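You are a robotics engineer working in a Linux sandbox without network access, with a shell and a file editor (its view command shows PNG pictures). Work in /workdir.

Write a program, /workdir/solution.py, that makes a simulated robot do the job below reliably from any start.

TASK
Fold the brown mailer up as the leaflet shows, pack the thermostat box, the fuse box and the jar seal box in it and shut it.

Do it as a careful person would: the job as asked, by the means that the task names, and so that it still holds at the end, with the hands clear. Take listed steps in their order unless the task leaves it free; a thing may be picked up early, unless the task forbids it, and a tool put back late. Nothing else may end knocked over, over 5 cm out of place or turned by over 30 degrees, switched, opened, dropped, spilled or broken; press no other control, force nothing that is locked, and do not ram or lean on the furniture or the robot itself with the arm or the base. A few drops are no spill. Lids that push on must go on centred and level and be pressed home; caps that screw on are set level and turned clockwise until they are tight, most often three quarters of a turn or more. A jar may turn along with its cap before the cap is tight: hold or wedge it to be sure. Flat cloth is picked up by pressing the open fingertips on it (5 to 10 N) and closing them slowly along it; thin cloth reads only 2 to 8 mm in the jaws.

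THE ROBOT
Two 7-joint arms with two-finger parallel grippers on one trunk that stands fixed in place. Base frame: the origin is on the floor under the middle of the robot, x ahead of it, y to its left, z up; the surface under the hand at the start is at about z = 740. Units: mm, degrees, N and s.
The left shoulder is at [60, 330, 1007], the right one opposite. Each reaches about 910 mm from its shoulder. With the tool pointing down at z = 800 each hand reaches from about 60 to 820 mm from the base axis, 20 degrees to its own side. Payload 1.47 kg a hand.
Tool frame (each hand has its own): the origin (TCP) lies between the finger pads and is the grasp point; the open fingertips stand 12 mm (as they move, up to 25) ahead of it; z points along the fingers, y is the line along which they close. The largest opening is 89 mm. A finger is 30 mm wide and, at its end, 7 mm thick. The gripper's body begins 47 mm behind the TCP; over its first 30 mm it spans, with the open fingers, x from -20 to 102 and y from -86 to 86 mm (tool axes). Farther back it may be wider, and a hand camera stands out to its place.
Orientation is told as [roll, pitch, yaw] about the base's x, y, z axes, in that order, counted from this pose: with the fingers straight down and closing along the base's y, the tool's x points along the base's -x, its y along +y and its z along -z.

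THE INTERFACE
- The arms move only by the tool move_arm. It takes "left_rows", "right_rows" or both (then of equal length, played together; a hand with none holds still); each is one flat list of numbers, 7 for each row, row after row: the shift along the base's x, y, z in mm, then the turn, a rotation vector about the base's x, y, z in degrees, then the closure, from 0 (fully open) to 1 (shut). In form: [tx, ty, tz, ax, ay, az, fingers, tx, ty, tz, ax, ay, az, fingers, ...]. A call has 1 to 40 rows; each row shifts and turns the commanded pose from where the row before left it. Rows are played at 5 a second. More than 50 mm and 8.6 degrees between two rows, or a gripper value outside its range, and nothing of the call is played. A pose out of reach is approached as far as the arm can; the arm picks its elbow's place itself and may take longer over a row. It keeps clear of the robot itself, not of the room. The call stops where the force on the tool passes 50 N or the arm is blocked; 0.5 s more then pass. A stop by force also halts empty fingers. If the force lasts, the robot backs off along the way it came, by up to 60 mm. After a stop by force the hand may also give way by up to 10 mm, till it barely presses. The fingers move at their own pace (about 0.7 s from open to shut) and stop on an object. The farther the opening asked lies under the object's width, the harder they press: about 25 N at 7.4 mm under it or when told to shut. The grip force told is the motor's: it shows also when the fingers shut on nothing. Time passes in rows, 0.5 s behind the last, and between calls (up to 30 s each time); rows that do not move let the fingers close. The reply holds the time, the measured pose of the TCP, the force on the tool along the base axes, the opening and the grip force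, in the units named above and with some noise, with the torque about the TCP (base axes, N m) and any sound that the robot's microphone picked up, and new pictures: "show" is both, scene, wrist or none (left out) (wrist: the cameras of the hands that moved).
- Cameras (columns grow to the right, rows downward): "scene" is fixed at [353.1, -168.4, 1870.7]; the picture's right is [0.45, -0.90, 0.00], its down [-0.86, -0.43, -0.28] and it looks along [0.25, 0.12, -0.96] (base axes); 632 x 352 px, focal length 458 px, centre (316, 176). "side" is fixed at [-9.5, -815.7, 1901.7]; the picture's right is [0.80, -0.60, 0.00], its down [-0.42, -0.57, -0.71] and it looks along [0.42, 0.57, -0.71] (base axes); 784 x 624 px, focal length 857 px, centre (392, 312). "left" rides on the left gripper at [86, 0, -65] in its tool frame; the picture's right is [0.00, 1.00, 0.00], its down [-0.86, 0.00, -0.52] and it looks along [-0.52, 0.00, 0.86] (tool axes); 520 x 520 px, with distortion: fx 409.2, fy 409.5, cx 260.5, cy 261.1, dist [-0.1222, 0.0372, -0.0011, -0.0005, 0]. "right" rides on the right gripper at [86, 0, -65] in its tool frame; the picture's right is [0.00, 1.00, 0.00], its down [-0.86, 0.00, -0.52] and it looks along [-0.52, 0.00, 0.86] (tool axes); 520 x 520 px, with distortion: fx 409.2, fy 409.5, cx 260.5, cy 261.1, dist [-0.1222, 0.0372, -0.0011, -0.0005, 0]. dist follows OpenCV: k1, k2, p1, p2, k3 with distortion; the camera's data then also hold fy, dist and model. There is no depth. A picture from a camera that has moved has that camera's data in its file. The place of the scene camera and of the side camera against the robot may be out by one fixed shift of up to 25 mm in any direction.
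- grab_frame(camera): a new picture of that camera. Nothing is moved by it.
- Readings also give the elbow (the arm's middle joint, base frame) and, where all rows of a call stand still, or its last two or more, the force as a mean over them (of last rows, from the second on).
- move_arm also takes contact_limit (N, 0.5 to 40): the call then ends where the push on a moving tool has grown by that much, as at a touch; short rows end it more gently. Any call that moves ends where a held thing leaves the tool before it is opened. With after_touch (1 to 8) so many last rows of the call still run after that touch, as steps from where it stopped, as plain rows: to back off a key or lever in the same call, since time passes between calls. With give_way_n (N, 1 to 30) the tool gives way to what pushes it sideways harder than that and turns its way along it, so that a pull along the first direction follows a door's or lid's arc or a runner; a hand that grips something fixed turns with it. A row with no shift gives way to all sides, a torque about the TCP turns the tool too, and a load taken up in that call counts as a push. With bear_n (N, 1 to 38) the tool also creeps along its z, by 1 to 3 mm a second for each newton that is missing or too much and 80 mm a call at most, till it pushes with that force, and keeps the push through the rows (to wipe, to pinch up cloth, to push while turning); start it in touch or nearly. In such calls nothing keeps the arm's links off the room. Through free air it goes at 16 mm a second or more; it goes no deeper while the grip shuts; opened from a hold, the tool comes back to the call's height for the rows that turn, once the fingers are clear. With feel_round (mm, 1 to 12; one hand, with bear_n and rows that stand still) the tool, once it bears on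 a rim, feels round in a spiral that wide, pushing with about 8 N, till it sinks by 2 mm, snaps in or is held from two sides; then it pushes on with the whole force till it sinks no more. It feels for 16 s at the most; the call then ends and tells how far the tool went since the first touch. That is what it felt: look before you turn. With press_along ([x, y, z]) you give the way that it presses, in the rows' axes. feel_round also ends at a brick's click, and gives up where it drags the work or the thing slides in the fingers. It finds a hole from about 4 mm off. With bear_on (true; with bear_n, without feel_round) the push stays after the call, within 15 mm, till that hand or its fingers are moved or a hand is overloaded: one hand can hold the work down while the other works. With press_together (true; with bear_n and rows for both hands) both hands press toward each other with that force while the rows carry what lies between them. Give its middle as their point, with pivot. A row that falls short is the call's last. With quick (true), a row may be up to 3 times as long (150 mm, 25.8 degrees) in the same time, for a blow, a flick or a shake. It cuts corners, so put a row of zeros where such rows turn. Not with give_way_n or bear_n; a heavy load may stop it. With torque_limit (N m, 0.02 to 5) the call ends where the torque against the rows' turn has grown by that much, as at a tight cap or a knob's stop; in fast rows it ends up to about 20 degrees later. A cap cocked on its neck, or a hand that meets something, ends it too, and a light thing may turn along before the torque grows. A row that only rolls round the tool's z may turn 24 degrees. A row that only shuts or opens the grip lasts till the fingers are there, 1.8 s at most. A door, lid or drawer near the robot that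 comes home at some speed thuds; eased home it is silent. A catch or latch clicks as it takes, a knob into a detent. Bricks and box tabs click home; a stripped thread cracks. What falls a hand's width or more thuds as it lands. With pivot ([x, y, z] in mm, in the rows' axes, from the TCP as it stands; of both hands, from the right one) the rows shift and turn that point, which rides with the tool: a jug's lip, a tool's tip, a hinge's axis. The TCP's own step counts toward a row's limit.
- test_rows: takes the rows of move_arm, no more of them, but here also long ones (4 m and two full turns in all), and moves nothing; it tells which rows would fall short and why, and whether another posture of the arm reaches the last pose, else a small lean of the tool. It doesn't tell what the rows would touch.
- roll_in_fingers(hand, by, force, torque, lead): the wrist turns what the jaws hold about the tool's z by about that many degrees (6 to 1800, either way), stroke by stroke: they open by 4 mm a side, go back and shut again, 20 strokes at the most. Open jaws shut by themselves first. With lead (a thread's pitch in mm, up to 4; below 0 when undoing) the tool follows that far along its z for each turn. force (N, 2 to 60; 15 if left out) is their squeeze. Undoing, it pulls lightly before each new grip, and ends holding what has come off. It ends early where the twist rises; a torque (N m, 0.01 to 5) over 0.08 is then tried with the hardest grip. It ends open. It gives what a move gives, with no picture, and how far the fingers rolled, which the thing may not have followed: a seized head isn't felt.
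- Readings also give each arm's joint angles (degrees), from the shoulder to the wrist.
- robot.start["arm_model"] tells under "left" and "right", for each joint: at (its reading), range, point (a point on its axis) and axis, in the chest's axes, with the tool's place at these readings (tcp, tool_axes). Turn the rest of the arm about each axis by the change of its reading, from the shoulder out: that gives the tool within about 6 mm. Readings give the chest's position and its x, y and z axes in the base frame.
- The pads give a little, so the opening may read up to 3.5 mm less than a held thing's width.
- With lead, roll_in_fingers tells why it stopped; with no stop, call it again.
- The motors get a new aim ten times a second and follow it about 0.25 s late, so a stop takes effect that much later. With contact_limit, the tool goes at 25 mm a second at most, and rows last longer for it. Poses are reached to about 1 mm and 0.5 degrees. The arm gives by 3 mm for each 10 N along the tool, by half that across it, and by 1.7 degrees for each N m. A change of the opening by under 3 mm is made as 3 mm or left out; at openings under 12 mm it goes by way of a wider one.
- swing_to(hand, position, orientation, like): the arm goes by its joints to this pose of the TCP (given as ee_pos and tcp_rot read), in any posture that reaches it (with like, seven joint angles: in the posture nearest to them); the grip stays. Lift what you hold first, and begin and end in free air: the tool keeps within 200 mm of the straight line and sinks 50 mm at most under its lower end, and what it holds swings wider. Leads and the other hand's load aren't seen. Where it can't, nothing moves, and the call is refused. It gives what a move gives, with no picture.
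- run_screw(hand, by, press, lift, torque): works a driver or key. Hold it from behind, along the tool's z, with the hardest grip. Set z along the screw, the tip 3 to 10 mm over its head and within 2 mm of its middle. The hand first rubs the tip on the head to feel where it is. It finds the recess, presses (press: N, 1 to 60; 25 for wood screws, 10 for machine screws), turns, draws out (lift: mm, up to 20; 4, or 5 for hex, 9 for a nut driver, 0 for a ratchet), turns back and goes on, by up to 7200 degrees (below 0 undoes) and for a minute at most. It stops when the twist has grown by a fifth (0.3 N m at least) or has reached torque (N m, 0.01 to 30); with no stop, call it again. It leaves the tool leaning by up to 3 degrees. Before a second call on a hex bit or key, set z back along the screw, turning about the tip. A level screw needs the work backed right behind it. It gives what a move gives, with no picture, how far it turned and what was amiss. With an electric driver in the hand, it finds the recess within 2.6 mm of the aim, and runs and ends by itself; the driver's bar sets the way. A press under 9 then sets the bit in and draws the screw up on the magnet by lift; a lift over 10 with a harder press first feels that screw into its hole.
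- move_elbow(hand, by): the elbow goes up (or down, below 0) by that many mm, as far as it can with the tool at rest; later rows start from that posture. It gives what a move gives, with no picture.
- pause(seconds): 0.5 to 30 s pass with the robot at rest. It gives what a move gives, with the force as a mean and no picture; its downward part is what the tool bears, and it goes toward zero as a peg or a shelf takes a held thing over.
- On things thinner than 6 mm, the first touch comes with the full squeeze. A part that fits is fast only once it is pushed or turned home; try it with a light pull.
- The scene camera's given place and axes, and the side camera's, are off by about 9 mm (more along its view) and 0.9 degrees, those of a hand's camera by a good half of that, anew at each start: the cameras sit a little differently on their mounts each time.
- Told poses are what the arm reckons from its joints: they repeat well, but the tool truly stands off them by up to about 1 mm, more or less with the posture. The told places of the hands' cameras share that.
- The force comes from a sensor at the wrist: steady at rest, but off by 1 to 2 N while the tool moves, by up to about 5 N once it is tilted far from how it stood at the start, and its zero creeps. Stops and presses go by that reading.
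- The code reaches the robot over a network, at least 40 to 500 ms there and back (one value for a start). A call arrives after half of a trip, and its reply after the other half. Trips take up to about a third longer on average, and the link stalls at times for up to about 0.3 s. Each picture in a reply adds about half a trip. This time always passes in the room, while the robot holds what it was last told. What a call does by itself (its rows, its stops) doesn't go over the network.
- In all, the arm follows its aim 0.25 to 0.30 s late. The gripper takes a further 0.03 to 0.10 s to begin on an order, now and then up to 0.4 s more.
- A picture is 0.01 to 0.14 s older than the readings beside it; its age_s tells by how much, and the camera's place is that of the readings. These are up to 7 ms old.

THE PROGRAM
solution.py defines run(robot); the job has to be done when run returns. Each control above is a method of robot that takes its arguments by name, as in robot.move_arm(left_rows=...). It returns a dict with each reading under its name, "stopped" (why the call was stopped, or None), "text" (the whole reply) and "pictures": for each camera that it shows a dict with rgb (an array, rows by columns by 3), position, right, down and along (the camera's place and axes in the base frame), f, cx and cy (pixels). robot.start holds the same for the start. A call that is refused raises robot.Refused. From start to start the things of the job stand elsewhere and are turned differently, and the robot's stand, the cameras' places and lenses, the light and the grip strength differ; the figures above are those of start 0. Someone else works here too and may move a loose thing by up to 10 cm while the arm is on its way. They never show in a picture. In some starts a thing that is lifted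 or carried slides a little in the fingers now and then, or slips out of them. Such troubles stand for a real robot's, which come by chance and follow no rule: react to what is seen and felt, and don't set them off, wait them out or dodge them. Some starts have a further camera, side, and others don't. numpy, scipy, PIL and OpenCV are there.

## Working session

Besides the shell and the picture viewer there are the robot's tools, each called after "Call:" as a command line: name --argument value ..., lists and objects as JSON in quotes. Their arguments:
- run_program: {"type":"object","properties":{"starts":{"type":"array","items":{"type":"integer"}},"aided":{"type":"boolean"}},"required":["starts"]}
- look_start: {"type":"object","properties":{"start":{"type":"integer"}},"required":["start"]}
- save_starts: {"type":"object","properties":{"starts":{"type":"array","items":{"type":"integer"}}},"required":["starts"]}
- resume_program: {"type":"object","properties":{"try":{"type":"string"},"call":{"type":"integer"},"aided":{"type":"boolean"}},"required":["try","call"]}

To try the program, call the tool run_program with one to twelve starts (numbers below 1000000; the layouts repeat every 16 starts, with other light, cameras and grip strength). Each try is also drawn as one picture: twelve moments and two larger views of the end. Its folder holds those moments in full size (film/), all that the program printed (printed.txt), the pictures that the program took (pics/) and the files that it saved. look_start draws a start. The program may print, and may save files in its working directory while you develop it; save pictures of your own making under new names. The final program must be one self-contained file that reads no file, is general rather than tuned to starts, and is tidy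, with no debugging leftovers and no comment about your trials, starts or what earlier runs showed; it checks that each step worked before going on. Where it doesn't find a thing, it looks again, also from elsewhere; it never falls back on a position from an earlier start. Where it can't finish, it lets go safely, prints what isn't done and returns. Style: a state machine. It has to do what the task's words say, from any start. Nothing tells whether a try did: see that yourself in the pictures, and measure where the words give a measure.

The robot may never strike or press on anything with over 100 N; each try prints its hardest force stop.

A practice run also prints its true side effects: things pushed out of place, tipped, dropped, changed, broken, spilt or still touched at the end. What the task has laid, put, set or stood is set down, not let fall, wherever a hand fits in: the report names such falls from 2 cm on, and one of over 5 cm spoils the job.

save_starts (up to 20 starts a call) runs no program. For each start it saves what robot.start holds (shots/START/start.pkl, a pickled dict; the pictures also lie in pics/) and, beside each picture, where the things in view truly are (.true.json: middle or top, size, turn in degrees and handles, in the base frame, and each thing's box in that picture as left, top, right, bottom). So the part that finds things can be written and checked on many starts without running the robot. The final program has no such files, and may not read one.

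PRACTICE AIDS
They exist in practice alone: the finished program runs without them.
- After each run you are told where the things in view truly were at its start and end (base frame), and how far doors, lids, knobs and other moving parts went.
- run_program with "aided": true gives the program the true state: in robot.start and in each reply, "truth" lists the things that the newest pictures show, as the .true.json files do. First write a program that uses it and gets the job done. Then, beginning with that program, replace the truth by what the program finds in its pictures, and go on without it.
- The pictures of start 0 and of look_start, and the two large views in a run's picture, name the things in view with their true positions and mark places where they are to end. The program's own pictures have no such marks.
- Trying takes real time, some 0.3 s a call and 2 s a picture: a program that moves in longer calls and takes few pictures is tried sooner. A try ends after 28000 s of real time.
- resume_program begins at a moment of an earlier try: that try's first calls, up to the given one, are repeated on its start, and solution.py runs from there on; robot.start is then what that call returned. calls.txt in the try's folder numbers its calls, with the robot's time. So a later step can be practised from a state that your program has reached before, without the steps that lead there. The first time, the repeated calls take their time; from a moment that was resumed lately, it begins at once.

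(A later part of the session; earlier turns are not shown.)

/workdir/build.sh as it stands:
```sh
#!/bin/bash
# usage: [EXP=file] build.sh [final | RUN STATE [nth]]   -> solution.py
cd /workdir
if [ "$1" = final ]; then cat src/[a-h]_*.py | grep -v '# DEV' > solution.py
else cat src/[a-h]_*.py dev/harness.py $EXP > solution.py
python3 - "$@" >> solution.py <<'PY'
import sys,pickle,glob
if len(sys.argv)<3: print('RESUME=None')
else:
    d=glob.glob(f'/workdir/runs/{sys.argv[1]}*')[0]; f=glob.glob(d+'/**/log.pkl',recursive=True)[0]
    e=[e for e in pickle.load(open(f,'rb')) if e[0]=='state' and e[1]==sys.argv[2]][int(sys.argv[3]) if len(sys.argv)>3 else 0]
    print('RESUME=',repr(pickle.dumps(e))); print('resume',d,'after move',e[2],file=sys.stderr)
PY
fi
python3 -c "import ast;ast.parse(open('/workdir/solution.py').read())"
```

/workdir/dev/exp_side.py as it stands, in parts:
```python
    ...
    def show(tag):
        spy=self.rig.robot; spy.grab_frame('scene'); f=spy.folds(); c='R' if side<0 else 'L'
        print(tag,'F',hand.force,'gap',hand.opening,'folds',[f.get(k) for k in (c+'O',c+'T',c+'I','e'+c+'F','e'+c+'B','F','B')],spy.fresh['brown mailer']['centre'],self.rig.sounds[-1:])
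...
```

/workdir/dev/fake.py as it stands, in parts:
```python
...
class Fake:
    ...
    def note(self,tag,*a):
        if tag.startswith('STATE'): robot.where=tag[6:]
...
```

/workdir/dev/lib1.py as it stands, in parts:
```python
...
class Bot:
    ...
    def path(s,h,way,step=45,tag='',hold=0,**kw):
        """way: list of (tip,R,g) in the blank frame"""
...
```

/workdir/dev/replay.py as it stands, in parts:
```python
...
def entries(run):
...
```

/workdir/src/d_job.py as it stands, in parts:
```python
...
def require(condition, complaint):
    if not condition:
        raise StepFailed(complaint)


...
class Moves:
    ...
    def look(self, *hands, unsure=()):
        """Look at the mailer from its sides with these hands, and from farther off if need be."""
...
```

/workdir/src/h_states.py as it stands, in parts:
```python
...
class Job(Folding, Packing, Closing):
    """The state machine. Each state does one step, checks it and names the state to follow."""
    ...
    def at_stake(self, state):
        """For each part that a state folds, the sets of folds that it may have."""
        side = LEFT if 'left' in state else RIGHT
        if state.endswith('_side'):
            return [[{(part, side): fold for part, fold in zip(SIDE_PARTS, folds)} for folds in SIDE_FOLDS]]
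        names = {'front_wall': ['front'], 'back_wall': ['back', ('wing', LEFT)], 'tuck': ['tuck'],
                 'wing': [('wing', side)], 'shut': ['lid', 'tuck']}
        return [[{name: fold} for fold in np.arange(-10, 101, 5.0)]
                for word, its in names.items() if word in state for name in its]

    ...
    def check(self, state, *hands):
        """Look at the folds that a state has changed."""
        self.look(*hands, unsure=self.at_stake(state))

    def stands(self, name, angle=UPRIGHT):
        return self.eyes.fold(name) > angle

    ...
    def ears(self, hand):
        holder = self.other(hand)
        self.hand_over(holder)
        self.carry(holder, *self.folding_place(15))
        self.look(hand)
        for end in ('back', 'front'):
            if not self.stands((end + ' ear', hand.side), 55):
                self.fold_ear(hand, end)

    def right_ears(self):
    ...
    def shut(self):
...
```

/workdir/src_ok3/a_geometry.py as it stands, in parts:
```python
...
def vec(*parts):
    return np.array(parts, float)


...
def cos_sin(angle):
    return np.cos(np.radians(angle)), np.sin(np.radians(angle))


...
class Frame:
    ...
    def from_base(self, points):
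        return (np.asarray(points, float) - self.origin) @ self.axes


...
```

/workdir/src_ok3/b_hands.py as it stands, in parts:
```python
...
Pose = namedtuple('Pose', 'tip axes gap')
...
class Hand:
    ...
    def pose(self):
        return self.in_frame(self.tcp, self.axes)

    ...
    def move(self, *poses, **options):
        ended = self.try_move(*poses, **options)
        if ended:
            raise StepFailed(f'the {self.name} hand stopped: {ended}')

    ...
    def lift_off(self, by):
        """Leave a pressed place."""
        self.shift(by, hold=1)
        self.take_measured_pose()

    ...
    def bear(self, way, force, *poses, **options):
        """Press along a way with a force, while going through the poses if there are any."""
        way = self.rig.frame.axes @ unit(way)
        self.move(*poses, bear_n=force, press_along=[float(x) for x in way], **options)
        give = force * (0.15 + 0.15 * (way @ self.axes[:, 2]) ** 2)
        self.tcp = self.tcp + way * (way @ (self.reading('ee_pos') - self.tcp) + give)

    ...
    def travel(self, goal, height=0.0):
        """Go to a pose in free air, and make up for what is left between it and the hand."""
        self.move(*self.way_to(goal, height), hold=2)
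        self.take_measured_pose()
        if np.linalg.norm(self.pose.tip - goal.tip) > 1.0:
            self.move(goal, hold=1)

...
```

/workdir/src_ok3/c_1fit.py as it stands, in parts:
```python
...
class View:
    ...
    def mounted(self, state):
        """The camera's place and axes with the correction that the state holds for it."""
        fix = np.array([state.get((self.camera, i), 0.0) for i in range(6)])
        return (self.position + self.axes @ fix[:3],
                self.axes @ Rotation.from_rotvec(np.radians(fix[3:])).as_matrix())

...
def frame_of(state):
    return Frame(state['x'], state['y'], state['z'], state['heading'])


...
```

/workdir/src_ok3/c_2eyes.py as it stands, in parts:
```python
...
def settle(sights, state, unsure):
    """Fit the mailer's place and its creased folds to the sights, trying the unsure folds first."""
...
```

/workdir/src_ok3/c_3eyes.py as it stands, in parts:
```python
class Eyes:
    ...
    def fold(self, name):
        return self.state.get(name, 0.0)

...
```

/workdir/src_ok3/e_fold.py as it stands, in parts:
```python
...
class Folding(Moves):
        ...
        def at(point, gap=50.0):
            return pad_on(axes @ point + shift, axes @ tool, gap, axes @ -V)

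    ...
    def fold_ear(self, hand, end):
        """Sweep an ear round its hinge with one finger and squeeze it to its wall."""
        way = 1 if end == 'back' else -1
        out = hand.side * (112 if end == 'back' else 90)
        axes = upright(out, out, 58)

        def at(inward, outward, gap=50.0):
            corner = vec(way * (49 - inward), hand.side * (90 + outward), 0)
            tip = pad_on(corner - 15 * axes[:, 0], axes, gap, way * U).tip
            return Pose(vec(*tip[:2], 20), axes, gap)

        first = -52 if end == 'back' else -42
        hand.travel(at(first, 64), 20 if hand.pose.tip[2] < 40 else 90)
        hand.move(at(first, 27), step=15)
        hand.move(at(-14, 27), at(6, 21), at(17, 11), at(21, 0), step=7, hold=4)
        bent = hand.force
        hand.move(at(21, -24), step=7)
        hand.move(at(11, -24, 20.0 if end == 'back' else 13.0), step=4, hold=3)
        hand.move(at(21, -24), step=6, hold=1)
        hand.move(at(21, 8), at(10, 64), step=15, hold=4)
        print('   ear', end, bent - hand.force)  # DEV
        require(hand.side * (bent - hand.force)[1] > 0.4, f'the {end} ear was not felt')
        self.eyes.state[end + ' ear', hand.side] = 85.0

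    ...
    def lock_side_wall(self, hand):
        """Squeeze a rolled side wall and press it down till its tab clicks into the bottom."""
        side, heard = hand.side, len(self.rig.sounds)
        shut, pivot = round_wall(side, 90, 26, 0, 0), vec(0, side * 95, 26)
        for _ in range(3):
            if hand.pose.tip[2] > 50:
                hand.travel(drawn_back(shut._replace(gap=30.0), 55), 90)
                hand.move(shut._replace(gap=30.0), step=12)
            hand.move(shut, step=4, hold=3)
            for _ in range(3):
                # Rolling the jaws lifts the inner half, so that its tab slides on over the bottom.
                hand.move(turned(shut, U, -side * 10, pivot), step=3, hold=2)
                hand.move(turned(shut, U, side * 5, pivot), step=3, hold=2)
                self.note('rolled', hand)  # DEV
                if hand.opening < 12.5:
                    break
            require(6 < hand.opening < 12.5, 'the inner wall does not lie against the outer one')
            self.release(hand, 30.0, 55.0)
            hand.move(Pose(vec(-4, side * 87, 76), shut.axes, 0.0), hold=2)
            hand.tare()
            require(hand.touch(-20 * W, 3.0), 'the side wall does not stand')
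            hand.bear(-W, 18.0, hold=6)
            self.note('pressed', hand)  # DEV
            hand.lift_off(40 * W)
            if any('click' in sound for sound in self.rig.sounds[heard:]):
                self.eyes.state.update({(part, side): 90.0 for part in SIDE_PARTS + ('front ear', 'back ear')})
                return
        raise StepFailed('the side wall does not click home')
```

```bash
cd /workdir && grep -v SWING runs/060_start6/full.txt | cut -c1-150 | awk '/^back|true|rolled|^pressed|right side|B=/ || /STATE shut/{p=1} p' | sed -n '1,400p' > /tmp/a; grep -v SWING runs/060_start6/full.txt | cut -c1-150 | grep -E "^back|true|rolled|^pressed|right side|ear " | head -30;  grep -v SWING runs/060_start6/full.txt | sed -n '/STATE shut/,$p' | cut -c1-150 | head -24
```

```text
back 151 t=204 #96 l [-23.9  92.4  49. ] F [-1.9  4.  17.5] gap 3.2 
back 154 t=206 #97 l [-26.5  92.6  45.7] F [-0.   3.4 17.3] gap 3.5 
back 156 t=208 #98 l [-28.5  92.6  42.9] F [ 2.3  3.2 18.1] gap 3.5 
back 157 t=210 #99 l [-30.4  92.7  40.6] F [ 5.3  1.1 17.9] gap 3.5 
back 159 t=212 #100 l [-33.1  92.3  38. ] F [ 6.1  3.2 22.8] gap 3.5 
back 158 t=214 #101 l [-34.6  92.3  36.9] F [ 8.3  0.7 25. ] gap 3.5 
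back 157 t=216 #102 l [-36.3  92.3  35.6] F [11.3 -0.6 29.8] gap 3.5 
back 157 t=218 #103 l [-38.7  92.   34.2] F [10.8  0.3 34. ] gap 4.3 
back pressed t=218 #103 l [-38.7  92.   34.2] F [10.8  0.3 34. ] gap 4.3 
      true ([525.0, 202.0, 741.0], 15.0) B=158 F=83 LID=-15 eLB=-62 eLF=-15 wL=-36
   ear back [ 1.1 -1.6 -0.5]
   ear front [-0.6 -1.7 -0.3]
   ear back [ 0.8  2.4 -0.1]
   ear front [-1.1  1.6 -0.1]
rolled t=380 #178 l [-1.4 90.5 32.1] F [ 1.7 -0.2  2.6] gap 10.7 ['heard: click']
pressed t=390 #184 l [-2.6 86.2 64.8] F [-5.8  0.7 16.9] gap 0.0 
rolled t=454 #211 r [  0.6 -94.1  31.5] F [ 2.4 -2.8  1.2] gap 4.1 
right side: the inner wall does not lie against the outer one
rolled t=532 #241 r [  1.  -89.5  38.1] F [-0.1 -2.7  8.2] gap 10.4 
pressed t=541 #247 r [ -2.2 -86.8  65.4] F [-5.5 -2.8 17.3] gap 0.0 ['heard: click']
      true ([574.0, 115.0, 741.0], 2.0) B=91 F=90 LI=87 LID=54 LT=92 RI=87 RT=93 TK=114 eRF=89 wL=88 wR=88
      true ([580.0, 116.0, 741.0], 2.0) B=91 F=90 LID=66 LT=92 RI=87 RT=93 TK=105 eLF=89 eRF=89 wL=88 wR=88
      true ([597.0, 116.0, 741.0], 2.0) B=91 F=90 LI=87 LID=62 LT=92 RT=93 TK=81 eLF=89 eRF=89 wL=88 wR=88
      true ([597.0, 116.0, 741.0], 2.0) B=91 F=90 LI=87 LID=69 LT=92 RT=93 TK=80 eLF=89 eRF=89 wL=88 wR=88
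      true ([621.0, 115.0, 741.0], 2.0) B=91 F=91 LI=87 LID=63 LT=92 RT=93 TK=80 eLF=89 eRF=89 wL=88 wR=88
      true ([620.0, 115.0, 741.0], 2.0) B=91 F=91 LI=87 LID=71 LT=92 RT=93 TK=80 eLF=89 eRF=89 wL=88 wR=88
      true ([642.0, 115.0, 741.0], 2.0) B=91 F=91 LI=87 LID=63 LT=92 RT=93 TK=80 eLF=89 eRF=89 wL=88 wR=88
      true ([642.0, 115.0, 741.0], 2.0) B=91 F=91 LI=87 LID=70 LT=92 RT=93 TK=80 eLF=89 eRF=89 wL=88 wR=88
STATE shut t=816 #379 
    see p88 slr [570.5 114.3   2.4] err [-0.5 -0.7 -0.6] 0.94 eRF=83/89
    see p91 sl [568.9 115.    2.5] err [-2.1  0.  -0.5] 0.90 eRB=84/89
tuck squeezed t=841 #393 l [ 46.4   0.  127.8] F [ 0.4 -0.1 -0.7] gap 16.8 
56 t=848 #395 l [-15.5  -1.4  90.5] F [-1.4  0.1  5.1] gap 33.9 
      true ([574.0, 115.0, 741.0], 2.0) B=91 F=90 LI=87 LID=54 LT=92 RI=87 RT=93 TK=114 eRF=89 wL=88 wR=88
66 t=850 #397 l [-15.5  -0.5  77.3] F [-0.2  0.3  3.3] gap 37.1 
      true ([580.0, 116.0, 741.0], 2.0) B=91 F=90 LID=66 LT=92 RI=87 RT=93 TK=105 eLF=89 eRF=89 wL=88 wR=88
lid pressed t=864 #406 l [-14.6  -1.4  79.5] F [-1.7  0.7  0.1] gap 18.8 
shut: the lid does not go down
STATE shut t=885 #414 
    see p95 slr [575.6 115.2   2.5] err [ 0.6  0.2 -0.5] 0.96 TK=82 LID=50 eRF=83/89
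    see p98 slr [575.6 115.2   2.5] err [ 0.6  0.2 -0.5] 0.95 eRF=83/89
    see p101 sl [575.  115.6   2.4] err [-0.   0.6 -0.6] 0.98 eRF=83/89
tuck squeezed t=915 #429 l [ -8.6   0.2 102.6] F [  0.9  -0.2 -10.4] gap 14.5 
56 t=922 #431 l [-13.4   0.2  89.9] F [  1.9  -0.6 -11. ] gap 32.8 
      true ([597.0, 116.0, 741.0], 2.0) B=91 F=90 LI=87 LID=62 LT=92 RT=93 TK=81 eLF=89 eRF=89 wL=88 wR=88
66 t=924 #433 l [-15.5  -0.1  77.5] F [  1.9  -1.  -10. ] gap 38.9 
      true ([597.0, 116.0, 741.0], 2.0) B=91 F=90 LI=87 LID=69 LT=92 RT=93 TK=80 eLF=89 eRF=89 wL=88 wR=88
lid pressed t=938 #441 l [-19.5  -0.6  64.8] F [-4.1  1.3 11.2] gap 0.0 
shut: the lid does not go down
STATE shut t=958 #448 
    see p105 slr [600.2 114.7   2.4] err [ 0.2 -0.3 -0.6] 0.95 TK=66 LID=52 eRF=81/89
    see p108 slr [600.4 114.9   2.6] err [ 0.4 -0.1 -0.4] 0.95 eRF=81/89
```

```bash
cd /workdir && grep -v SWING runs/060_start1/full.txt | cut -c1-150 | grep -E "^back|true|rolled|^pressed|ear " | head -30;  grep -v SWING runs/060_start1/full.txt | sed -n '/STATE pack/,$p' | cut -c1-150 | head -22; grep -E "^back|true|edge" runs/060_start3/full.txt | cut -c1-150
```

```text
back 150 t=207 #87 l [-22.2  91.   49.4] F [ 0.2  2.1 15.9] gap 3.2 
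back 154 t=209 #88 l [-24.6  91.1  45.6] F [ 2.3  1.4 14.5] gap 3.6 
back 155 t=211 #89 l [-26.5  91.3  42.8] F [ 5.2 -0.2 16. ] gap 3.6 
back 157 t=213 #90 l [-29.8  91.2  40.2] F [ 6.7 -1.9 16.4] gap 4.0 
back 163 t=215 #91 l [-34.5  91.1  35.7] F [ 5.1 -1.1 13.1] gap 4.0 
back pressed t=215 #91 l [-34.5  91.1  35.7] F [ 5.1 -1.1 13.1] gap 4.0 
      true ([546.0, 207.0, 741.0], 21.0) B=157 F=83 LID=-14 eLB=-59 eLF=-13 wL=-40
   ear back [ 0.8 -2.  -0.4]
   ear front [-1.1 -0.4  0.2]
   ear back [ 0.5  1.9 -0.2]
   ear front [-0.9  1.7  0.3]
rolled t=389 #165 l [-1.7 90.2 32.3] F [ 1.2 -0.5  3.6] gap 10.4 ['heard: click']
pressed t=400 #171 l [-2.9 86.1 65.1] F [-6.1  0.4 16.8] gap 0.0 
rolled t=469 #198 r [  1.  -87.4  38.6] F [ 0.7 -0.8  8.8] gap 10.4 
pressed t=480 #204 r [ -2.5 -85.8  65.5] F [-5.3 -3.9 17.4] gap 0.0 ['heard: click']
STATE pack t=506 #217 
    spot thermostat box p49 [ 868.  -161.2  750.    82.2] 0.63 [ 2.  -1.2  0.2]
    spot fuse box p49 [ 786.8 -150.5  750.1   82.2] 0.99 [-0.2 -1.5  0.2]
    spot jar seal box p49 [ 707.6 -139.4  750.1   82.2] 0.95 [-0.4 -1.4  0.2]
    refine jar seal box p50 [ 708.2 -138.6  750.1   82.2] 1.00 [ 0.2 -0.6  0.2]
gripped t=525 #225 r [ 125.  -261.3   18.1] F [ 0.7 -0.6 -0.1] gap 43.6 
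    see p51 sl [569.3 115.8   3.1] err [-0.7 -0.2  0.1] 0.94 
over t=544 #233 r [  2.7 -39.7  82.8] F [ 0.2 -0.7 -0.4] gap 43.6 
down t=553 #235 r [  2.9 -40.5  11.3] F [0.2 0.2 0.2] gap 43.6 
STATE pack t=558 #238 
    spot thermostat box p53 [ 734.8 -407.1  740.   178.3] 0.74 [-131.2 -247.1  -83.7]
    spot fuse box p53 [ 787.  -150.6  750.1   82.1] 0.95 [-0.  -1.6  0.1]
    refine thermostat box p54 None 0.06 None
pack: the thermostat box is not where it was seen
STATE pack t=573 #243 
    spot thermostat box p55 [ 735.  -407.6  740.    -1. ] 0.74 [-131.  -247.6  -83. ]
    spot fuse box p55 [ 786.6 -150.9  750.1   82.2] 0.95 [-0.4 -1.9  0.2]
    refine thermostat box p56 None 0.04 None
pack: the thermostat box is not where it was seen
STATE pack t=589 #248 
    spot thermostat box p57 [ 734.5 -407.3  740.   178.6] 0.70 [-131.5 -247.3  -83.4]
    spot fuse box p57 [ 786.6 -150.6  750.1   82.1] 0.96 [-0.4 -1.6  0.1]
    edge 546.3 [ 710.3 -167.3  270.9  127.9  115.3]
STATE slide_to_edge t=36 #16 
back 152 t=198 #83 l [-21.7  93.6  48.8] F [-1.8  2.7 16.1] gap 4.0 
back 155 t=200 #84 l [-24.2  93.4  45.7] F [ 0.6  2.5 15.1] gap 4.0 
back 156 t=202 #85 l [-26.1  93.1  42.9] F [ 4.1 -0.  15.2] gap 3.6 
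back 158 t=204 #86 l [-28.5  93.2  40.4] F [ 6.1 -0.1 16.4] gap 4.0 
back 162 t=206 #87 l [-32.9  93.2  36.4] F [ 5.2  0.5 16.5] gap 4.8 
back pressed t=206 #87 l [-32.9  93.2  36.4] F [ 5.2  0.5 16.5] gap 4.8 
      true ([591.0, 212.0, 741.0], 20.0) B=153 F=83 LID=-8 eLB=-52 eLF=-12 wL=-39
```

```bash
cd /workdir && grep -v SWING runs/060_start6/full.txt | cut -c1-150 | sed -n '/STATE right_side/,/STATE slide_to_b/p'; cat dev/replay.py | head -30; grep -n "ear\b\|'outer'\|'inner'\|'top'" src/a_geometry.py
```

```text
STATE right_side t=400 #189 
    see p44 sl [554.7 204.5  14.8] err [ 0.7 -1.5 -0.2] 0.95 
pinch t=418 #198 l [-49.   29.6  31.6] F [-0.1  0.   0.2] gap 2.9 
    see p46 sr [554.5 205.1  14.7] err [-0.5 -0.9 -0.3] 0.95 eRB=85/80
rolled t=454 #211 r [  0.6 -94.1  31.5] F [ 2.4 -2.8  1.2] gap 4.1 
right side: the inner wall does not lie against the outer one
STATE right_side t=470 #217 
    see p48 slr [558.3 204.4  15. ] err [ 0.3 -0.6  0. ] 0.93 RO=-0 RT=1 RI=1
    see p51 sl [558.5 203.4  14.9] err [ 0.5 -1.6 -0.1] 0.94 
pinch t=503 #229 l [-49.1  30.3  31. ] F [ 0.   0.  -0.1] gap 2.9 
    see p53 sr [558.1 204.1  14.5] err [ 0.1  0.1 -0.5] 0.96 eRB=85/80
rolled t=532 #241 r [  1.  -89.5  38.1] F [-0.1 -2.7  8.2] gap 10.4 
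pressed t=541 #247 r [ -2.2 -86.8  65.4] F [-5.5 -2.8 17.3] gap 0.0 ['heard: click']
    see p55 sr [558.  203.3  14.3] err [-1.   0.3 -0.7] 0.96 RO=89 RT=94 RI=85
STATE slide_to_boxes t=547 #251 
"""offline replay of the follow entries of a run"""
import sys; sys.path.insert(0,'/workdir/dev')
from lab import *
import lab
SH={'front wall':'front','back wall':'back','lid':'lid','tuck flap':'tuck'}
for n,s in(('left',1),('right',-1)):
    SH.update({f'{n} front ear':('front ear',s),f'{n} back ear':('back ear',s),f'{n} outer wall':('outer',s),f'{n} wall top':('top',s),f'{n} inner wall':('inner',s),f'{n} lid wing':('wing',s)})
def entries(run):
    d=glob.glob(f'/workdir/runs/{run}*')[0]; log=pickle.load(open(d+'/log.pkl','rb')); vs={}
    files=sorted(f for f in glob.glob(d+'/pics/*.png') if not f.split('/')[-1].startswith('000'))
    for e in log:
        if e[0]=='view': vs[e[1]]=(files[e[1]-1],e[3])
    def view(i):
        v=load(vs[i][0]); v.hidden=np.unpackbits(vs[i][1])[:v.dark.size].reshape(v.dark.shape); v.index=i; return v
    for e in log:
        if e[0]=='follow':
            _,idx,guess,unsure,T,table=e; views=[view(i) for i in idx]
            m=T.get('brown mailer'); tf={SH[n[13:]]:t['now'] for n,t in T.items() if n[13:] in SH and 'now' in t}
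            yield dict(idx=idx,guess=guess,unsure=unsure,place=m and np.array([*m['centre'][:2],m['yaw']+90]),folds=tf,sights=[(v,likeness(v,table[v.camera],'card')) for v in views])
def err(s,e): return np.array([s['x'],s['y'],s['heading']])-e['place']
if __name__=='__main__':
    for e in entries(sys.argv[1]):
        g={**e['guess'],**{k:v for k,v in e['folds'].items() if abs(v)>3}}
        s,sh=settle(e['sights'],g,())
        print(e['idx'][0],''.join(v.camera[0] for v,_ in e['sights']),err(s,e),f'{sh:.2f}','|',*[err(settle([x],s,())[0],e) for x in e['sights']])
86:    ear = [(52, 90), (52, 133), (55, 136), (88, 136), (103, 111), (103.5, 90)]
102:        panels['front ear', s] = side_panel('front', 90, ear, -1)
103:        panels['back ear', s] = side_panel('back', 90, ear)
104:        panels['outer', s] = side_panel('bottom', 93, rectangle(-51, 51, 93, 151.3))
105:        panels['top', s] = side_panel(('outer', s), 151.3, rectangle(-46, 46, 151.3, 158))
106:        panels['inner', s] = side_panel(('top', s), 158, inner)
```

```bash
cd /workdir && cat > dev/ears.py <<'E'
import sys; sys.path.insert(0,'/workdir/dev')
from replay import *
for run in sys.argv[1:]:
    known={}; out=[]
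    for e in entries(run):
        known.update(e['folds'])
        if e['guess'].get('back',0)<60 or e['guess'].get(('outer',-1),0)>60: continue
        for v,_ in e['sights'][1:]:
            side=1 if v.camera=='left' else -1
            if e['guess'].get(('outer',side),0)>60: continue
            f=frame_of(e['guess']); eye=f.from_base(v.mounted(e['guess'])[0])
            if abs(eye[1])<300: continue
            s,sh=settle(e['sights'],e['guess'],[[{(end+' ear',side):a} for a in (-60,-45,-30,-15,0,20,45,85)] for end in('back','front')])
            out.append(f"p{e['idx'][0]}{v.camera[0]} "+' '.join(f"{s[end+' ear',side]:.0f}/{e['folds'].get((end+' ear',side),np.nan):.0f}" for end in('back','front')))
    print(run,' | '.join(out))
E
for r in 060_start5 060_start4 060_start2 060_start6 060_start3 060_start1; do python3 dev/ears.py $r & done; wait
```

```text
060_start1 
060_start3 
060_start4 
060_start5 
060_start2 
060_start6 
```

```bash
cd /workdir && grep -n "def mounted" -A10 src/c_1fit.py; sed -i 's/eye=f.from_base(v.mounted(e\[.guess.\])\[0\])/eye=f.from_base(v.mounted(e["guess"])[0])/; s/abs(eye\[1\])<300/abs(eye[1])<250/' dev/ears.py; python3 - <<'E'
import sys; sys.path.insert(0,'/workdir/dev')
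from replay import *
for e in entries('060_start5'):
    f=frame_of(e['guess'])
    print(e['idx'],e['guess'].get('back'),[(v.camera,f.from_base(v.mounted(e['guess'])[0]).round()) for v,_ in e['sights'][1:]])
    if e['idx'][0]>38: break
E
```

```text
21:    def mounted(self, state):
22-        """The camera's place and axes with the correction that the state holds for it."""
23-        fix = np.array([state.get((self.camera, i), 0.0) for i in range(6)])
24-        return (self.position + self.axes @ fix[:3],
25-                self.axes @ Rotation.from_rotvec(np.radians(fix[3:])).as_matrix())
26-
27-    def project(self, points, state):
28-        position, axes = self.mounted(state)
29-        seen = (points - position) @ axes
30-        flat = np.clip(seen[..., :2] / np.maximum(seen[..., 2:], 10.0), -2, 2)
31-        x, y = flat[..., 0], flat[..., 1]
[9, 10] None [('left', array([102., 148., 107.]))]
[11, 12] None [('left', array([  0., 254., 364.]))]
[13, 14] None [('left', array([102., 148., 106.]))]
[15, 16] None [('left', array([  2., 254., 363.]))]
[17, 18, 19] None [('left', array([  0., 252., 363.])), ('right', array([ -74., -227.,  360.]))]
[20, 21] None [('left', array([108.,  84., 105.]))]
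[22, 23] None [('right', array([ -73., -227.,  360.]))]
[24, 25] None [('right', array([ -55., -162.,  129.]))]
[26, 27] None [('left', array([  1., 254., 363.]))]
[29, 30, 31] 88.0 [('left', array([  3., 255., 359.])), ('right', array([ -74., -229.,  360.]))]
[32, 33] 92.46216881736134 [('left', array([-80., 165., 132.]))]
[34, 35] 93.3429115930541 [('right', array([ -68., -235.,  360.]))]
[36, 37] 92.67846211591066 [('right', array([ -47., -162.,  129.]))]
[38, 39] 90.65476932229163 [('left', array([  2., 254., 363.]))]
[40, 41] 89.49480644270191 [('left', array([  0., 254., 363.]))]
```

```bash
cd /workdir && sed -i 's/abs(eye\[1\])<250/eye[2]<300/' dev/ears.py; for r in 060_start5 060_start4 060_start2 060_start6 060_start3 060_start1; do python3 dev/ears.py $r & done; wait
```

```text
060_start1 p25l -30/-28 -12/-13 | p25r -55/nan 86/-13 | p30r -30/nan -12/-13 | p34l -30/nan -11/-13 | p36l 85/80 85/84 | p42r 85/79 85/82
060_start6 p29l -30/-32 -25/-15 | p29r -12/nan 45/-15 | p34r -35/nan -14/-15 | p38l -32/nan -15/-15 | p40l 85/81 85/83 | p46r 85/80 85/83 | p48r 85/nan 85/83 | p53r 85/80 85/83
060_start3 p25l -24/-23 -14/-12 | p25r -16/nan 85/-12 | p30r -25/nan -2/-12 | p32l -25/-23 -10/-12 | p32r -26/nan -11/-12 | p37r -25/nan -0/-12 | p39l -25/-23 -11/-12 | p39r -25/nan -12/-12 | p44r -25/nan -1/-12 | p46l -25/-23 -10/-12 | p46r -25/nan -11/-12 | p51r -25/nan -1/-12
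060_start2 p25l -8/-8 -15/-15 | p25r -21/nan 45/-15 | p28l -6/-8 -14/-15 | p28r -13/nan -14/-15 | p33l -6/nan -14/-15 | p36l -11/-12 -28/-15 | p36r -11/nan 45/-15 | p41r -25/nan -13/-15 | p45l -13/nan -14/-15 | p47l 85/80 85/83 | p53r 85/81 85/85
060_start5 p29l -42/-44 -15/-16 | p29r -50/nan 85/-16 | p34r -46/nan -14/-16 | p38l -43/nan -14/-16 | p40l 85/79 85/84 | p46r 5/nan 85/84 | p48r 3/nan 85/84 | p53r 4/nan 85/84 | p55r 3/nan 85/84 | p60r 4/nan 85/84 | p62r 3/nan 85/84 | p67r 4/nan 85/84
060_start4 p29l -16/-16 -16/-15 | p29r -22/nan 45/-15 | p34r -16/nan -12/-15 | p38l -16/nan -13/-15 | p40l 85/80 85/82 | p42l 21/80 85/72 | p42r 85/nan 85/82 | p47l 85/80 85/83 | p49l 8/72 22/71 | p49r 85/nan 45/82 | p54l 85/72 85/82 | p56l 46/71 85/75 | p56r 85/nan 85/82 | p61l 85/71 85/83
```

```bash
cd /workdir && python3 - <<'E'
p='src/e_fold.py'; s=open(p).read()
a=s.index("        first = -52 if end == 'back' else -42"); b=s.index("        print('   ear', end")
s=s[:a]+'''        cos, sin = cos_sin(min(self.eyes.fold((end + ' ear', hand.side)), -10))
        first = 46 * sin - 27
        hand.travel(at(first, 58), 20 if hand.pose.tip[2] < 40 else 90)
        hand.move(at(first, 46 * cos - 19), step=15)
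        hand.move(at(-14, 27), at(6, 21), at(17, 11), at(21, 0), step=7, hold=4)
        bent = hand.force
        self.note('ear 90', hand, True)  # DEV
        hand.move(at(21, -24), step=7)
        self.note('ear 130', hand, True)  # DEV
        hand.move(at(11, -24, 20.0 if end == 'back' else 13.0), step=4, hold=3)
        self.note('ear squeezed', hand, True)  # DEV
        hand.move(at(21, -24), step=6, hold=1)
        self.note('ear opened', hand, True)  # DEV
        hand.move(at(21, 8), at(10, 64), step=15, hold=4)
        self.note('ear left', hand, True)  # DEV
'''+s[b:]
open(p,'w').write(s)
p='src/h_states.py'; s=open(p).read()
s=s.replace('''        self.look(hand)
        for end in ('back', 'front'):
            if not self.stands((end + ' ear', hand.side), 55):
                self.fold_ear(hand, end)
''','''        self.check(hand.name + '_ears', hand)
        for end in ('back', 'front'):
            if not self.stands((end + ' ear', hand.side), 55):
                self.fold_ear(hand, end)
        self.check(hand.name + '_ears', hand)
        require(self.stands(('back ear', hand.side), 55), 'the back ear has sprung back')
''')
s=s.replace('''        names = {'front_wall\'''','''        if state.endswith('_ears'):
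            return [[{('back ear', side): fold} for fold in (-60, -45, -30, -15, 0, 20, 45, 85)]]
        names = {'front_wall\'''')
open(p,'w').write(s)
E
grep -n "def cos_sin" -A4 src/a_geometry.py; cat > dev/exp.py <<'E'
VERBOSE=False
Job.left_side=lambda s:'done'
E
EXP=dev/exp.py ./build.sh 060_start4 right_ears
```

```text
37:def cos_sin(angle):
38-    return np.cos(np.radians(angle)), np.sin(np.radians(angle))
39-
40-
41-def wrap(angle, period=360.0):resume /workdir/runs/060_start4 after move 112
```

Call:
resume_program --try "060_start4" --call 112 --aided true

```text
start 4: the program ran to its end; ended at 336 s after 78 calls; force stops 0; side effects: parcel front is still touched; picture: runs/061_start4/film.png
truly, at the start (base frame, mm): brown mailer middle [573.0, 161.0, 741.0], turned -99.0 degrees; thermostat box middle [598.0, -121.0, 758.0], turned 101.0 degrees; brown mailer inside top [577.0, 160.0, 743.0], turned -99.0 degrees; fuse box middle [677.0, -105.0, 758.0], turned 101.0 degrees; jar seal box middle [755.0, -89.0, 758.0], turned 101.0 degrees; brown mailer right inner wall middle [543.0, -23.0, 741.0], turned to -0.0 degrees (shut 90.0, open 0.0); brown mailer right wall top middle [548.0, 8.0, 741.0], turned to -0.0 degrees (shut 90.0, open 0.0); brown mailer right front ear middle [480.0, 63.0, 741.0], turned to -0.0 degrees (shut 90.0, open 0.0); brown mailer right outer wall middle [553.0, 40.0, 741.0], turned to -0.0 degrees (shut 90.0, open 0.0); brown mailer front wall middle [496.0, 173.0, 741.0], turned to 0.0 degrees (shut 90.0, open 0.0); brown mailer left front ear middle [515.0, 282.0, 741.0], turned to -0.0 degrees (shut 90.0, open 0.0); spares order board middle [682.0, -104.0, 745.0], turned 101.0 degrees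; brown mailer right back ear middle [631.0, 39.0, 741.0], turned to 0.0 degrees (shut 90.0, open 0.0); brown mailer left outer wall middle [592.0, 282.0, 741.0], turned to -0.0 degrees (shut 90.0, open 0.0); brown mailer left wall top middle [597.0, 314.0, 741.0], turned to -0.0 degrees (shut 90.0, open 0.0); brown mailer left inner wall middle [602.0, 345.0, 741.0], turned to -0.0 degrees (shut 90.0, open 0.0)
truly, at the end (base frame, mm): brown mailer middle [555.0, 203.0, 742.0], turned -75.0 degrees; thermostat box middle [598.0, -121.0, 758.0], turned 101.0 degrees; brown mailer inside top [559.0, 204.0, 743.0], turned -75.0 degrees; fuse box middle [677.0, -105.0, 758.0], turned 101.0 degrees; jar seal box middle [755.0, -89.0, 758.0], turned 101.0 degrees; brown mailer front wall middle [507.0, 191.0, 771.0], turned to 88.7 degrees (shut 90.0, open 0.0); brown mailer right front ear middle [551.0, 107.0, 770.0], turned to 82.9 degrees (shut 90.0, open 0.0); brown mailer right back ear middle [612.0, 122.0, 773.0], turned to 80.5 degrees (shut 90.0, open 0.0); brown mailer right outer wall middle [586.0, 85.0, 742.0], turned to 0.2 degrees (shut 90.0, open 0.0); brown mailer back wall middle [608.0, 217.0, 770.0], turned to 78.6 degrees (shut 90.0, open 0.0); brown mailer left front ear middle [504.0, 286.0, 770.0], turned to 82.2 degrees (shut 90.0, open 0.0); brown mailer lid middle [623.0, 221.0, 845.0], turned to 1.0 degrees (shut 90.0, open 0.0); brown mailer right wall top middle [594.0, 54.0, 742.0], turned to 0.3 degrees (shut 90.0, open 0.0); brown mailer right lid wing middle [648.0, 121.0, 845.0], turned to 1.3 degrees (shut 90.0, open 0.0); brown mailer left back ear middle [564.0, 303.0, 773.0], turned to 78.9 degrees (shut 90.0, open 0.0); brown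 mailer right inner wall middle [602.0, 23.0, 742.0], turned to 0.1 degrees (shut 90.0, open 0.0)
truly, parts that move: brown mailer right inner wall turns from 90 (shut) to 0 (open) degrees: -0 at the start, -0 to 0.4 on the way, 0.1 at the end; brown mailer right wall top turns from 90 (shut) to 0 (open) degrees: -0 at the start, -0 to 1 on the way, 0.3 at the end; brown mailer right front ear turns from 90 (shut) to 0 (open) degrees: -0 at the start, -35.6 to 156.2 on the way, 82.9 at the end; brown mailer right outer wall turns from 90 (shut) to 0 (open) degrees: -0 at the start, -0 to 6.8 on the way, 0.2 at the end; brown mailer front wall turns from 90 (shut) to 0 (open) degrees: 0 at the start, 0 to 149.2 on the way, 88.7 at the end; brown mailer left front ear turns from 90 (shut) to 0 (open) degrees: -0 at the start, -35.6 to 154.5 on the way, 82.2 at the end; brown mailer right back ear turns from 90 (shut) to 0 (open) degrees: 0 at the start, -15.8 to 153.9 on the way, 80.5 at the end; brown mailer left outer wall turns from 90 (shut) to 0 (open) degrees: -0 at the start, -0 to 4.6 on the way, 0.4 at the end
The mailer is folded, packed and shut.
```

```bash
cd /workdir && cat > dev/show.sh <<'E'
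#!/bin/bash
# show.sh RUN : log with the true lines joined
grep -v SWING runs/$1/full.txt | tr '\n' '\r' | sed 's/\r      true ([^)]*)/ ||/g' | tr '\r' '\n' | cut -c1-${2:-190}
E
chmod +x dev/show.sh; dev/show.sh 061_start4 | grep -v "^    see"
```

```text
STATE right_ears t=225 #112 
pinch t=237 #118 l [-52.6  29.9  31.1] F [ 0.3 -0.5  0.1] gap 2.9 
ear 90 t=249 #125 r [  48.5 -107.3   19.7] F [ 0.6 -1.5  0.1] gap 50.7  || B=92 F=91 eLF=-15 eRB=85 eRF=-15
ear 130 t=250 #127 r [ 47.7 -82.1  19.5] F [-0.3 -0.8  0.9] gap 50.4  || B=86 F=89 eLF=-15 eRB=136 eRF=-15
ear squeezed t=252 #129 r [ 44.9 -79.2  19.2] F [ 0.6 -2.1  0.2] gap 19.6  || B=89 F=89 eLF=-15 eRB=154 eRF=-15
ear opened t=253 #131 r [ 48.3 -82.7  19.7] F [-0.4  0.3  0.6] gap 50.7  || B=81 F=89 eLF=-15 eRB=134 eRF=-15
ear left t=256 #133 r [  59.2 -170.9   19.6] F [0.1 0.3 0.6] gap 50.4  || B=80 F=89 eLB=-16 eLF=-15 eRB=81 eRF=-15
   ear back [ 0.5 -1.8 -0.5]
ear 90 t=264 #137 r [-52.7 -98.8  20.1] F [-0.8 -0.9  0.6] gap 50.4  || B=80 F=89 eLB=-16 eLF=-15 eRB=81 eRF=93
ear 130 t=265 #139 r [-52.9 -73.8  20.9] F [ 0.4 -0.5  0.2] gap 50.7  || B=80 F=89 eLB=-16 eLF=-15 eRB=81 eRF=139
ear squeezed t=267 #141 r [-44.4 -73.8  19.9] F [0.4 0.9 0.6] gap 13.7  || B=80 F=89 eLB=-16 eLF=-15 eRB=81 eRF=156
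ear opened t=268 #143 r [-53.1 -73.4  19.7] F [ 0.4 -0.1  0.5] gap 50.0  || B=80 F=89 eLB=-16 eLF=-15 eRB=81 eRF=140
ear left t=271 #145 r [ -63.8 -161.5   20. ] F [-0.   0.3  0.4] gap 50.0  || B=80 F=89 eLB=-16 eLF=-15 eRB=81 eRF=83
   ear front [-0.8 -1.2  0.2]
STATE left_ears t=274 #149 
pinch t=291 #158 r [-49.9 -29.5  31. ] F [ 0.1 -0.1  0.1] gap 2.9 
ear 90 t=310 #166 l [ 48.3 107.4  20.4] F [ 1.1  1.4 -0.3] gap 50.0  || B=93 F=90 eLB=88 eLF=-15 eRB=80 eRF=83 wL=-9
ear 130 t=312 #168 l [48.7 82.7 21. ] F [-0.2  0.9  0.2] gap 49.6  || B=85 F=88 eLB=136 eLF=-15 eRB=80 eRF=83 wL=-9
ear squeezed t=314 #170 l [45.  78.8 20.5] F [0.7 2.5 0. ] gap 20.3  || B=86 F=89 eLB=149 eLF=-15 eRB=80 eRF=83 wL=-9
ear opened t=315 #172 l [48.2 83.1 20.5] F [-0.2 -0.   0.4] gap 50.4  || B=80 F=89 eLB=134 eLF=-15 eRB=80 eRF=83 wL=-9
ear left t=318 #174 l [ 59.5 170.4  20.6] F [ 0.3 -0.3 -0.1] gap 50.4  || B=79 F=89 eLB=79 eLF=-15 eRB=80 eRF=83 wL=-9
   ear back [ 0.7  1.7 -0.2]
ear 90 t=325 #178 l [-52.3  98.   19.5] F [-0.4  0.9  0.2] gap 50.4  || B=79 F=89 eLB=79 eLF=90 eRB=80 eRF=83
ear 130 t=327 #180 l [-52.5  74.1  19.9] F [ 0.7  0.7 -0.1] gap 50.4  || B=79 F=89 eLB=79 eLF=136 eRB=80 eRF=83
ear squeezed t=329 #182 l [-44.5  73.6  18.9] F [-0.3 -1.2  0.4] gap 13.7  || B=79 F=89 eLB=79 eLF=154 eRB=80 eRF=83
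ear opened t=330 #184 l [-52.   74.8  19.2] F [0.7 0.3 0.1] gap 50.7  || B=79 F=89 eLB=79 eLF=134 eRB=80 eRF=83
ear left t=333 #186 l [-63.3 161.9  19.6] F [ 0.2 -0.1  0. ] gap 50.4  || B=79 F=89 eLB=79 eLF=82 eRB=80 eRF=83
   ear front [-0.6  1.1  0.2]
STATE left_side t=336 #190 
The mailer is folded, packed and shut.
```

```bash
cd /workdir && python3 - <<'E'
import re
p='src/e_fold.py'; s=open(p).read()
s=re.sub(r"        self.note\('ear [^\n]*\n","",s)
s=s.replace("self.note('rolled', hand)","self.note('rolled', hand, True)").replace("self.note('pressed', hand)","self.note('pressed', hand, True)")
s=s.replace("            hand.move(Pose(vec(-4, side * 87, 76), shut.axes, 0.0), hold=2)\n","            hand.move(Pose(vec(-4, side * 87, 76), shut.axes, 0.0), hold=2)\n            self.note('released', hand, True)  # DEV\n")
s=s.replace("            hand.bear(-W, 18.0, hold=6)\n","            self.note('touched', hand, True)  # DEV\n            hand.bear(-W, 18.0, hold=6)\n")
s=s.replace("            hand.lift_off(40 * W)\n","            hand.lift_off(40 * W)\n            self.note('lifted', hand, True)  # DEV\n")
open(p,'w').write(s)
E
cat > dev/exp.py <<'E'
def _stop(s,*a,**k): raise SystemError('stop')
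Job.back_off=_stop
Job.right_side=lambda s:'done'
E
EXP=dev/exp.py ./build.sh 061_start4 left_side
```

```text
resume /workdir/runs/061_start4 after move 190
```

Call:
resume_program --try "061_start4" --call 190 --aided true

```text
start 4: the program ran to its end; ended at 389 s after 36 calls; force stops 0; side effects: parcel front is still touched; parcel left front ear is still touched; parcel left inner is still touched; picture: runs/062_start4/film.png
truly, at the start (base frame, mm): brown mailer middle [573.0, 161.0, 741.0], turned -99.0 degrees; thermostat box middle [598.0, -121.0, 758.0], turned 101.0 degrees; brown mailer inside top [577.0, 160.0, 743.0], turned -99.0 degrees; fuse box middle [677.0, -105.0, 758.0], turned 101.0 degrees; jar seal box middle [755.0, -89.0, 758.0], turned 101.0 degrees; brown mailer right inner wall middle [543.0, -23.0, 741.0], turned to -0.0 degrees (shut 90.0, open 0.0); brown mailer right wall top middle [548.0, 8.0, 741.0], turned to -0.0 degrees (shut 90.0, open 0.0); brown mailer right front ear middle [480.0, 63.0, 741.0], turned to -0.0 degrees (shut 90.0, open 0.0); brown mailer right outer wall middle [553.0, 40.0, 741.0], turned to -0.0 degrees (shut 90.0, open 0.0); brown mailer front wall middle [496.0, 173.0, 741.0], turned to 0.0 degrees (shut 90.0, open 0.0); brown mailer left front ear middle [515.0, 282.0, 741.0], turned to -0.0 degrees (shut 90.0, open 0.0); spares order board middle [682.0, -104.0, 745.0], turned 101.0 degrees; brown mailer right back ear middle [631.0, 39.0, 741.0], turned to 0.0 degrees (shut 90.0, open 0.0); brown mailer left outer wall middle [592.0, 282.0, 741.0], turned to -0.0 degrees (shut 90.0, open 0.0); brown mailer left wall top middle [597.0, 314.0, 741.0], turned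 to -0.0 degrees (shut 90.0, open 0.0); brown mailer left inner wall middle [602.0, 345.0, 741.0], turned to -0.0 degrees (shut 90.0, open 0.0)
truly, at the end (base frame, mm): brown mailer middle [555.0, 204.0, 742.0], turned -75.0 degrees; thermostat box middle [598.0, -121.0, 758.0], turned 101.0 degrees; brown mailer inside top [559.0, 205.0, 744.0], turned -75.0 degrees; fuse box middle [677.0, -105.0, 758.0], turned 101.0 degrees; jar seal box middle [755.0, -89.0, 758.0], turned 101.0 degrees; brown mailer left front ear middle [504.0, 287.0, 770.0], turned to 81.5 degrees (shut 90.0, open 0.0); brown mailer left inner wall middle [526.0, 317.0, 792.0], turned to 83.1 degrees (shut 90.0, open 0.0); brown mailer front wall middle [507.0, 192.0, 771.0], turned to 88.3 degrees (shut 90.0, open 0.0); brown mailer left outer wall middle [526.0, 318.0, 759.0], turned to 35.0 degrees (shut 90.0, open 0.0); brown mailer left back ear middle [564.0, 304.0, 773.0], turned to 79.3 degrees (shut 90.0, open 0.0); brown mailer left wall top middle [520.0, 341.0, 779.0], turned to 40.1 degrees (shut 90.0, open 0.0); brown mailer right front ear middle [551.0, 107.0, 771.0], turned to 82.8 degrees (shut 90.0, open 0.0); brown mailer left lid wing middle [599.0, 322.0, 844.0], turned to -9.0 degrees (shut 90.0, open 0.0); brown mailer right back ear middle [612.0, 122.0, 773.0], turned to 80.4 degrees (shut 90.0, open 0.0); brown mailer back wall middle [608.0, 218.0, 770.0], turned to 79.3 degrees (shut 90.0, open 0.0); brown mailer right outer wall middle [587.0, 86.0, 743.0], turned to 0.6 degrees (shut 90.0, open 0.0)
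truly, parts that move: brown mailer right inner wall turns from 90 (shut) to 0 (open) degrees: -0 at the start, -0 to 0.1 on the way, 0.1 at the end; brown mailer right wall top turns from 90 (shut) to 0 (open) degrees: -0 at the start, -0 to 1.1 on the way, 1.1 at the end; brown mailer right front ear turns from 90 (shut) to 0 (open) degrees: -0 at the start, -14.9 to 156.2 on the way, 82.8 at the end; brown mailer right outer wall turns from 90 (shut) to 0 (open) degrees: -0 at the start, -0 to 8.4 on the way, 0.6 at the end; brown mailer front wall turns from 90 (shut) to 0 (open) degrees: 0 at the start, 0 to 90.9 on the way, 88.3 at the end; brown mailer left front ear turns from 90 (shut) to 0 (open) degrees: -0 at the start, -14.9 to 154.5 on the way, 81.5 at the end; brown mailer right back ear turns from 90 (shut) to 0 (open) degrees: 0 at the start, -15.8 to 153.9 on the way, 80.4 at the end; brown mailer left outer wall turns from 90 (shut) to 0 (open) degrees: -0 at the start, -0 to 90.4 on the way, 35 at the end
left side: the inner wall does not lie against the outer one
CRASH ~~~~~~~~~~~~~^^^^^^
  File "solution.py", line 1158, in lock_side_wall
  File "solution.py", line 831, in require
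  File "solution.py", line 1680, in run
  File "solution.py", line 1421, in run
  File "solution.py", line 1685, in _stop
SystemError: stop
```

```bash
cd /workdir && dev/show.sh 062_start4 | grep -v "^    see" | head -20
```

```text
STATE left_side t=336 #190 
rolled t=362 #201 l [-0.5 89.5 32. ] F [-0.3 -0.1  3. ] gap 10.1  || B=79 F=89 LI=119 LO=90 LT=61 eLB=90 eLF=90 eRB=80 eRF=83 wL=-9
released t=368 #206 l [-4.2 87.2 75.6] F [ 0.4 -0.5  0.5] gap 0.0  || B=79 F=89 LI=76 LO=39 LT=40 eLB=79 eLF=83 eRB=80 eRF=83 wL=-9
touched t=371 #209 l [-3.9 87.2 68.9] F [ 0.1 -0.   0.1] gap 0.0  || B=79 F=89 LI=83 LO=36 LT=40 eLB=79 eLF=82 eRB=80 eRF=83 wL=-9
pressed t=373 #211 l [-1.5 84.6 66.1] F [-6.1  0.  18. ] gap 0.0  || B=78 F=89 LI=84 LO=37 LT=39 eLB=83 eLF=83 eRB=80 eRF=83 wL=-9
lifted t=374 #213 l [-3.9 87.4 99.2] F [ 0.2  0.4 -0.8] gap 0.0  || B=78 F=88 LI=67 LO=41 LT=34 eLB=79 eLF=83 eRB=80 eRF=83 wL=-9
rolled t=382 #219 l [-1.4 90.2 32.1] F [-2.   2.2  4.7] gap 34.4  || B=79 F=89 LI=82 LO=39 LT=41 eLB=88 eLF=84 eRB=80 eRF=83 wL=-9
rolled t=386 #222 l [-1.7 89.5 31.7] F [-1.   0.3  2.5] gap 34.0  || B=79 F=89 LI=83 LO=38 LT=40 eLB=86 eLF=83 eRB=80 eRF=83 wL=-9
rolled t=389 #225 l [-1.4 88.8 30.5] F [-0.9 -1.9 -0.1] gap 34.0  || B=79 F=88 LI=83 LO=35 LT=40 eLB=79 eLF=82 eRB=80 eRF=83 wL=-9
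left side: the inner wall does not lie against the outer one
CRASH ~~~~~~~~~~~~~^^^^^^
  File "solution.py", line 1158, in lock_side_wall
    require(6 < hand.opening < 12.5, 'the inner wall does not lie against the outer one')
    ~~~~~~~^^^^^^^^^^^^^^^^^^^^^^^^^^^^^^^^^^^^^^^^^^^^^^^^^^^^^^^^^^^^^^^^^^^^^^^^^^^^^^
  File "solution.py", line 831, in require
    raise StepFailed(complaint)
<run_path>.StepFailed: the inner wall does not lie against the outer one

During handling of the above exception, another exception occurred:
```

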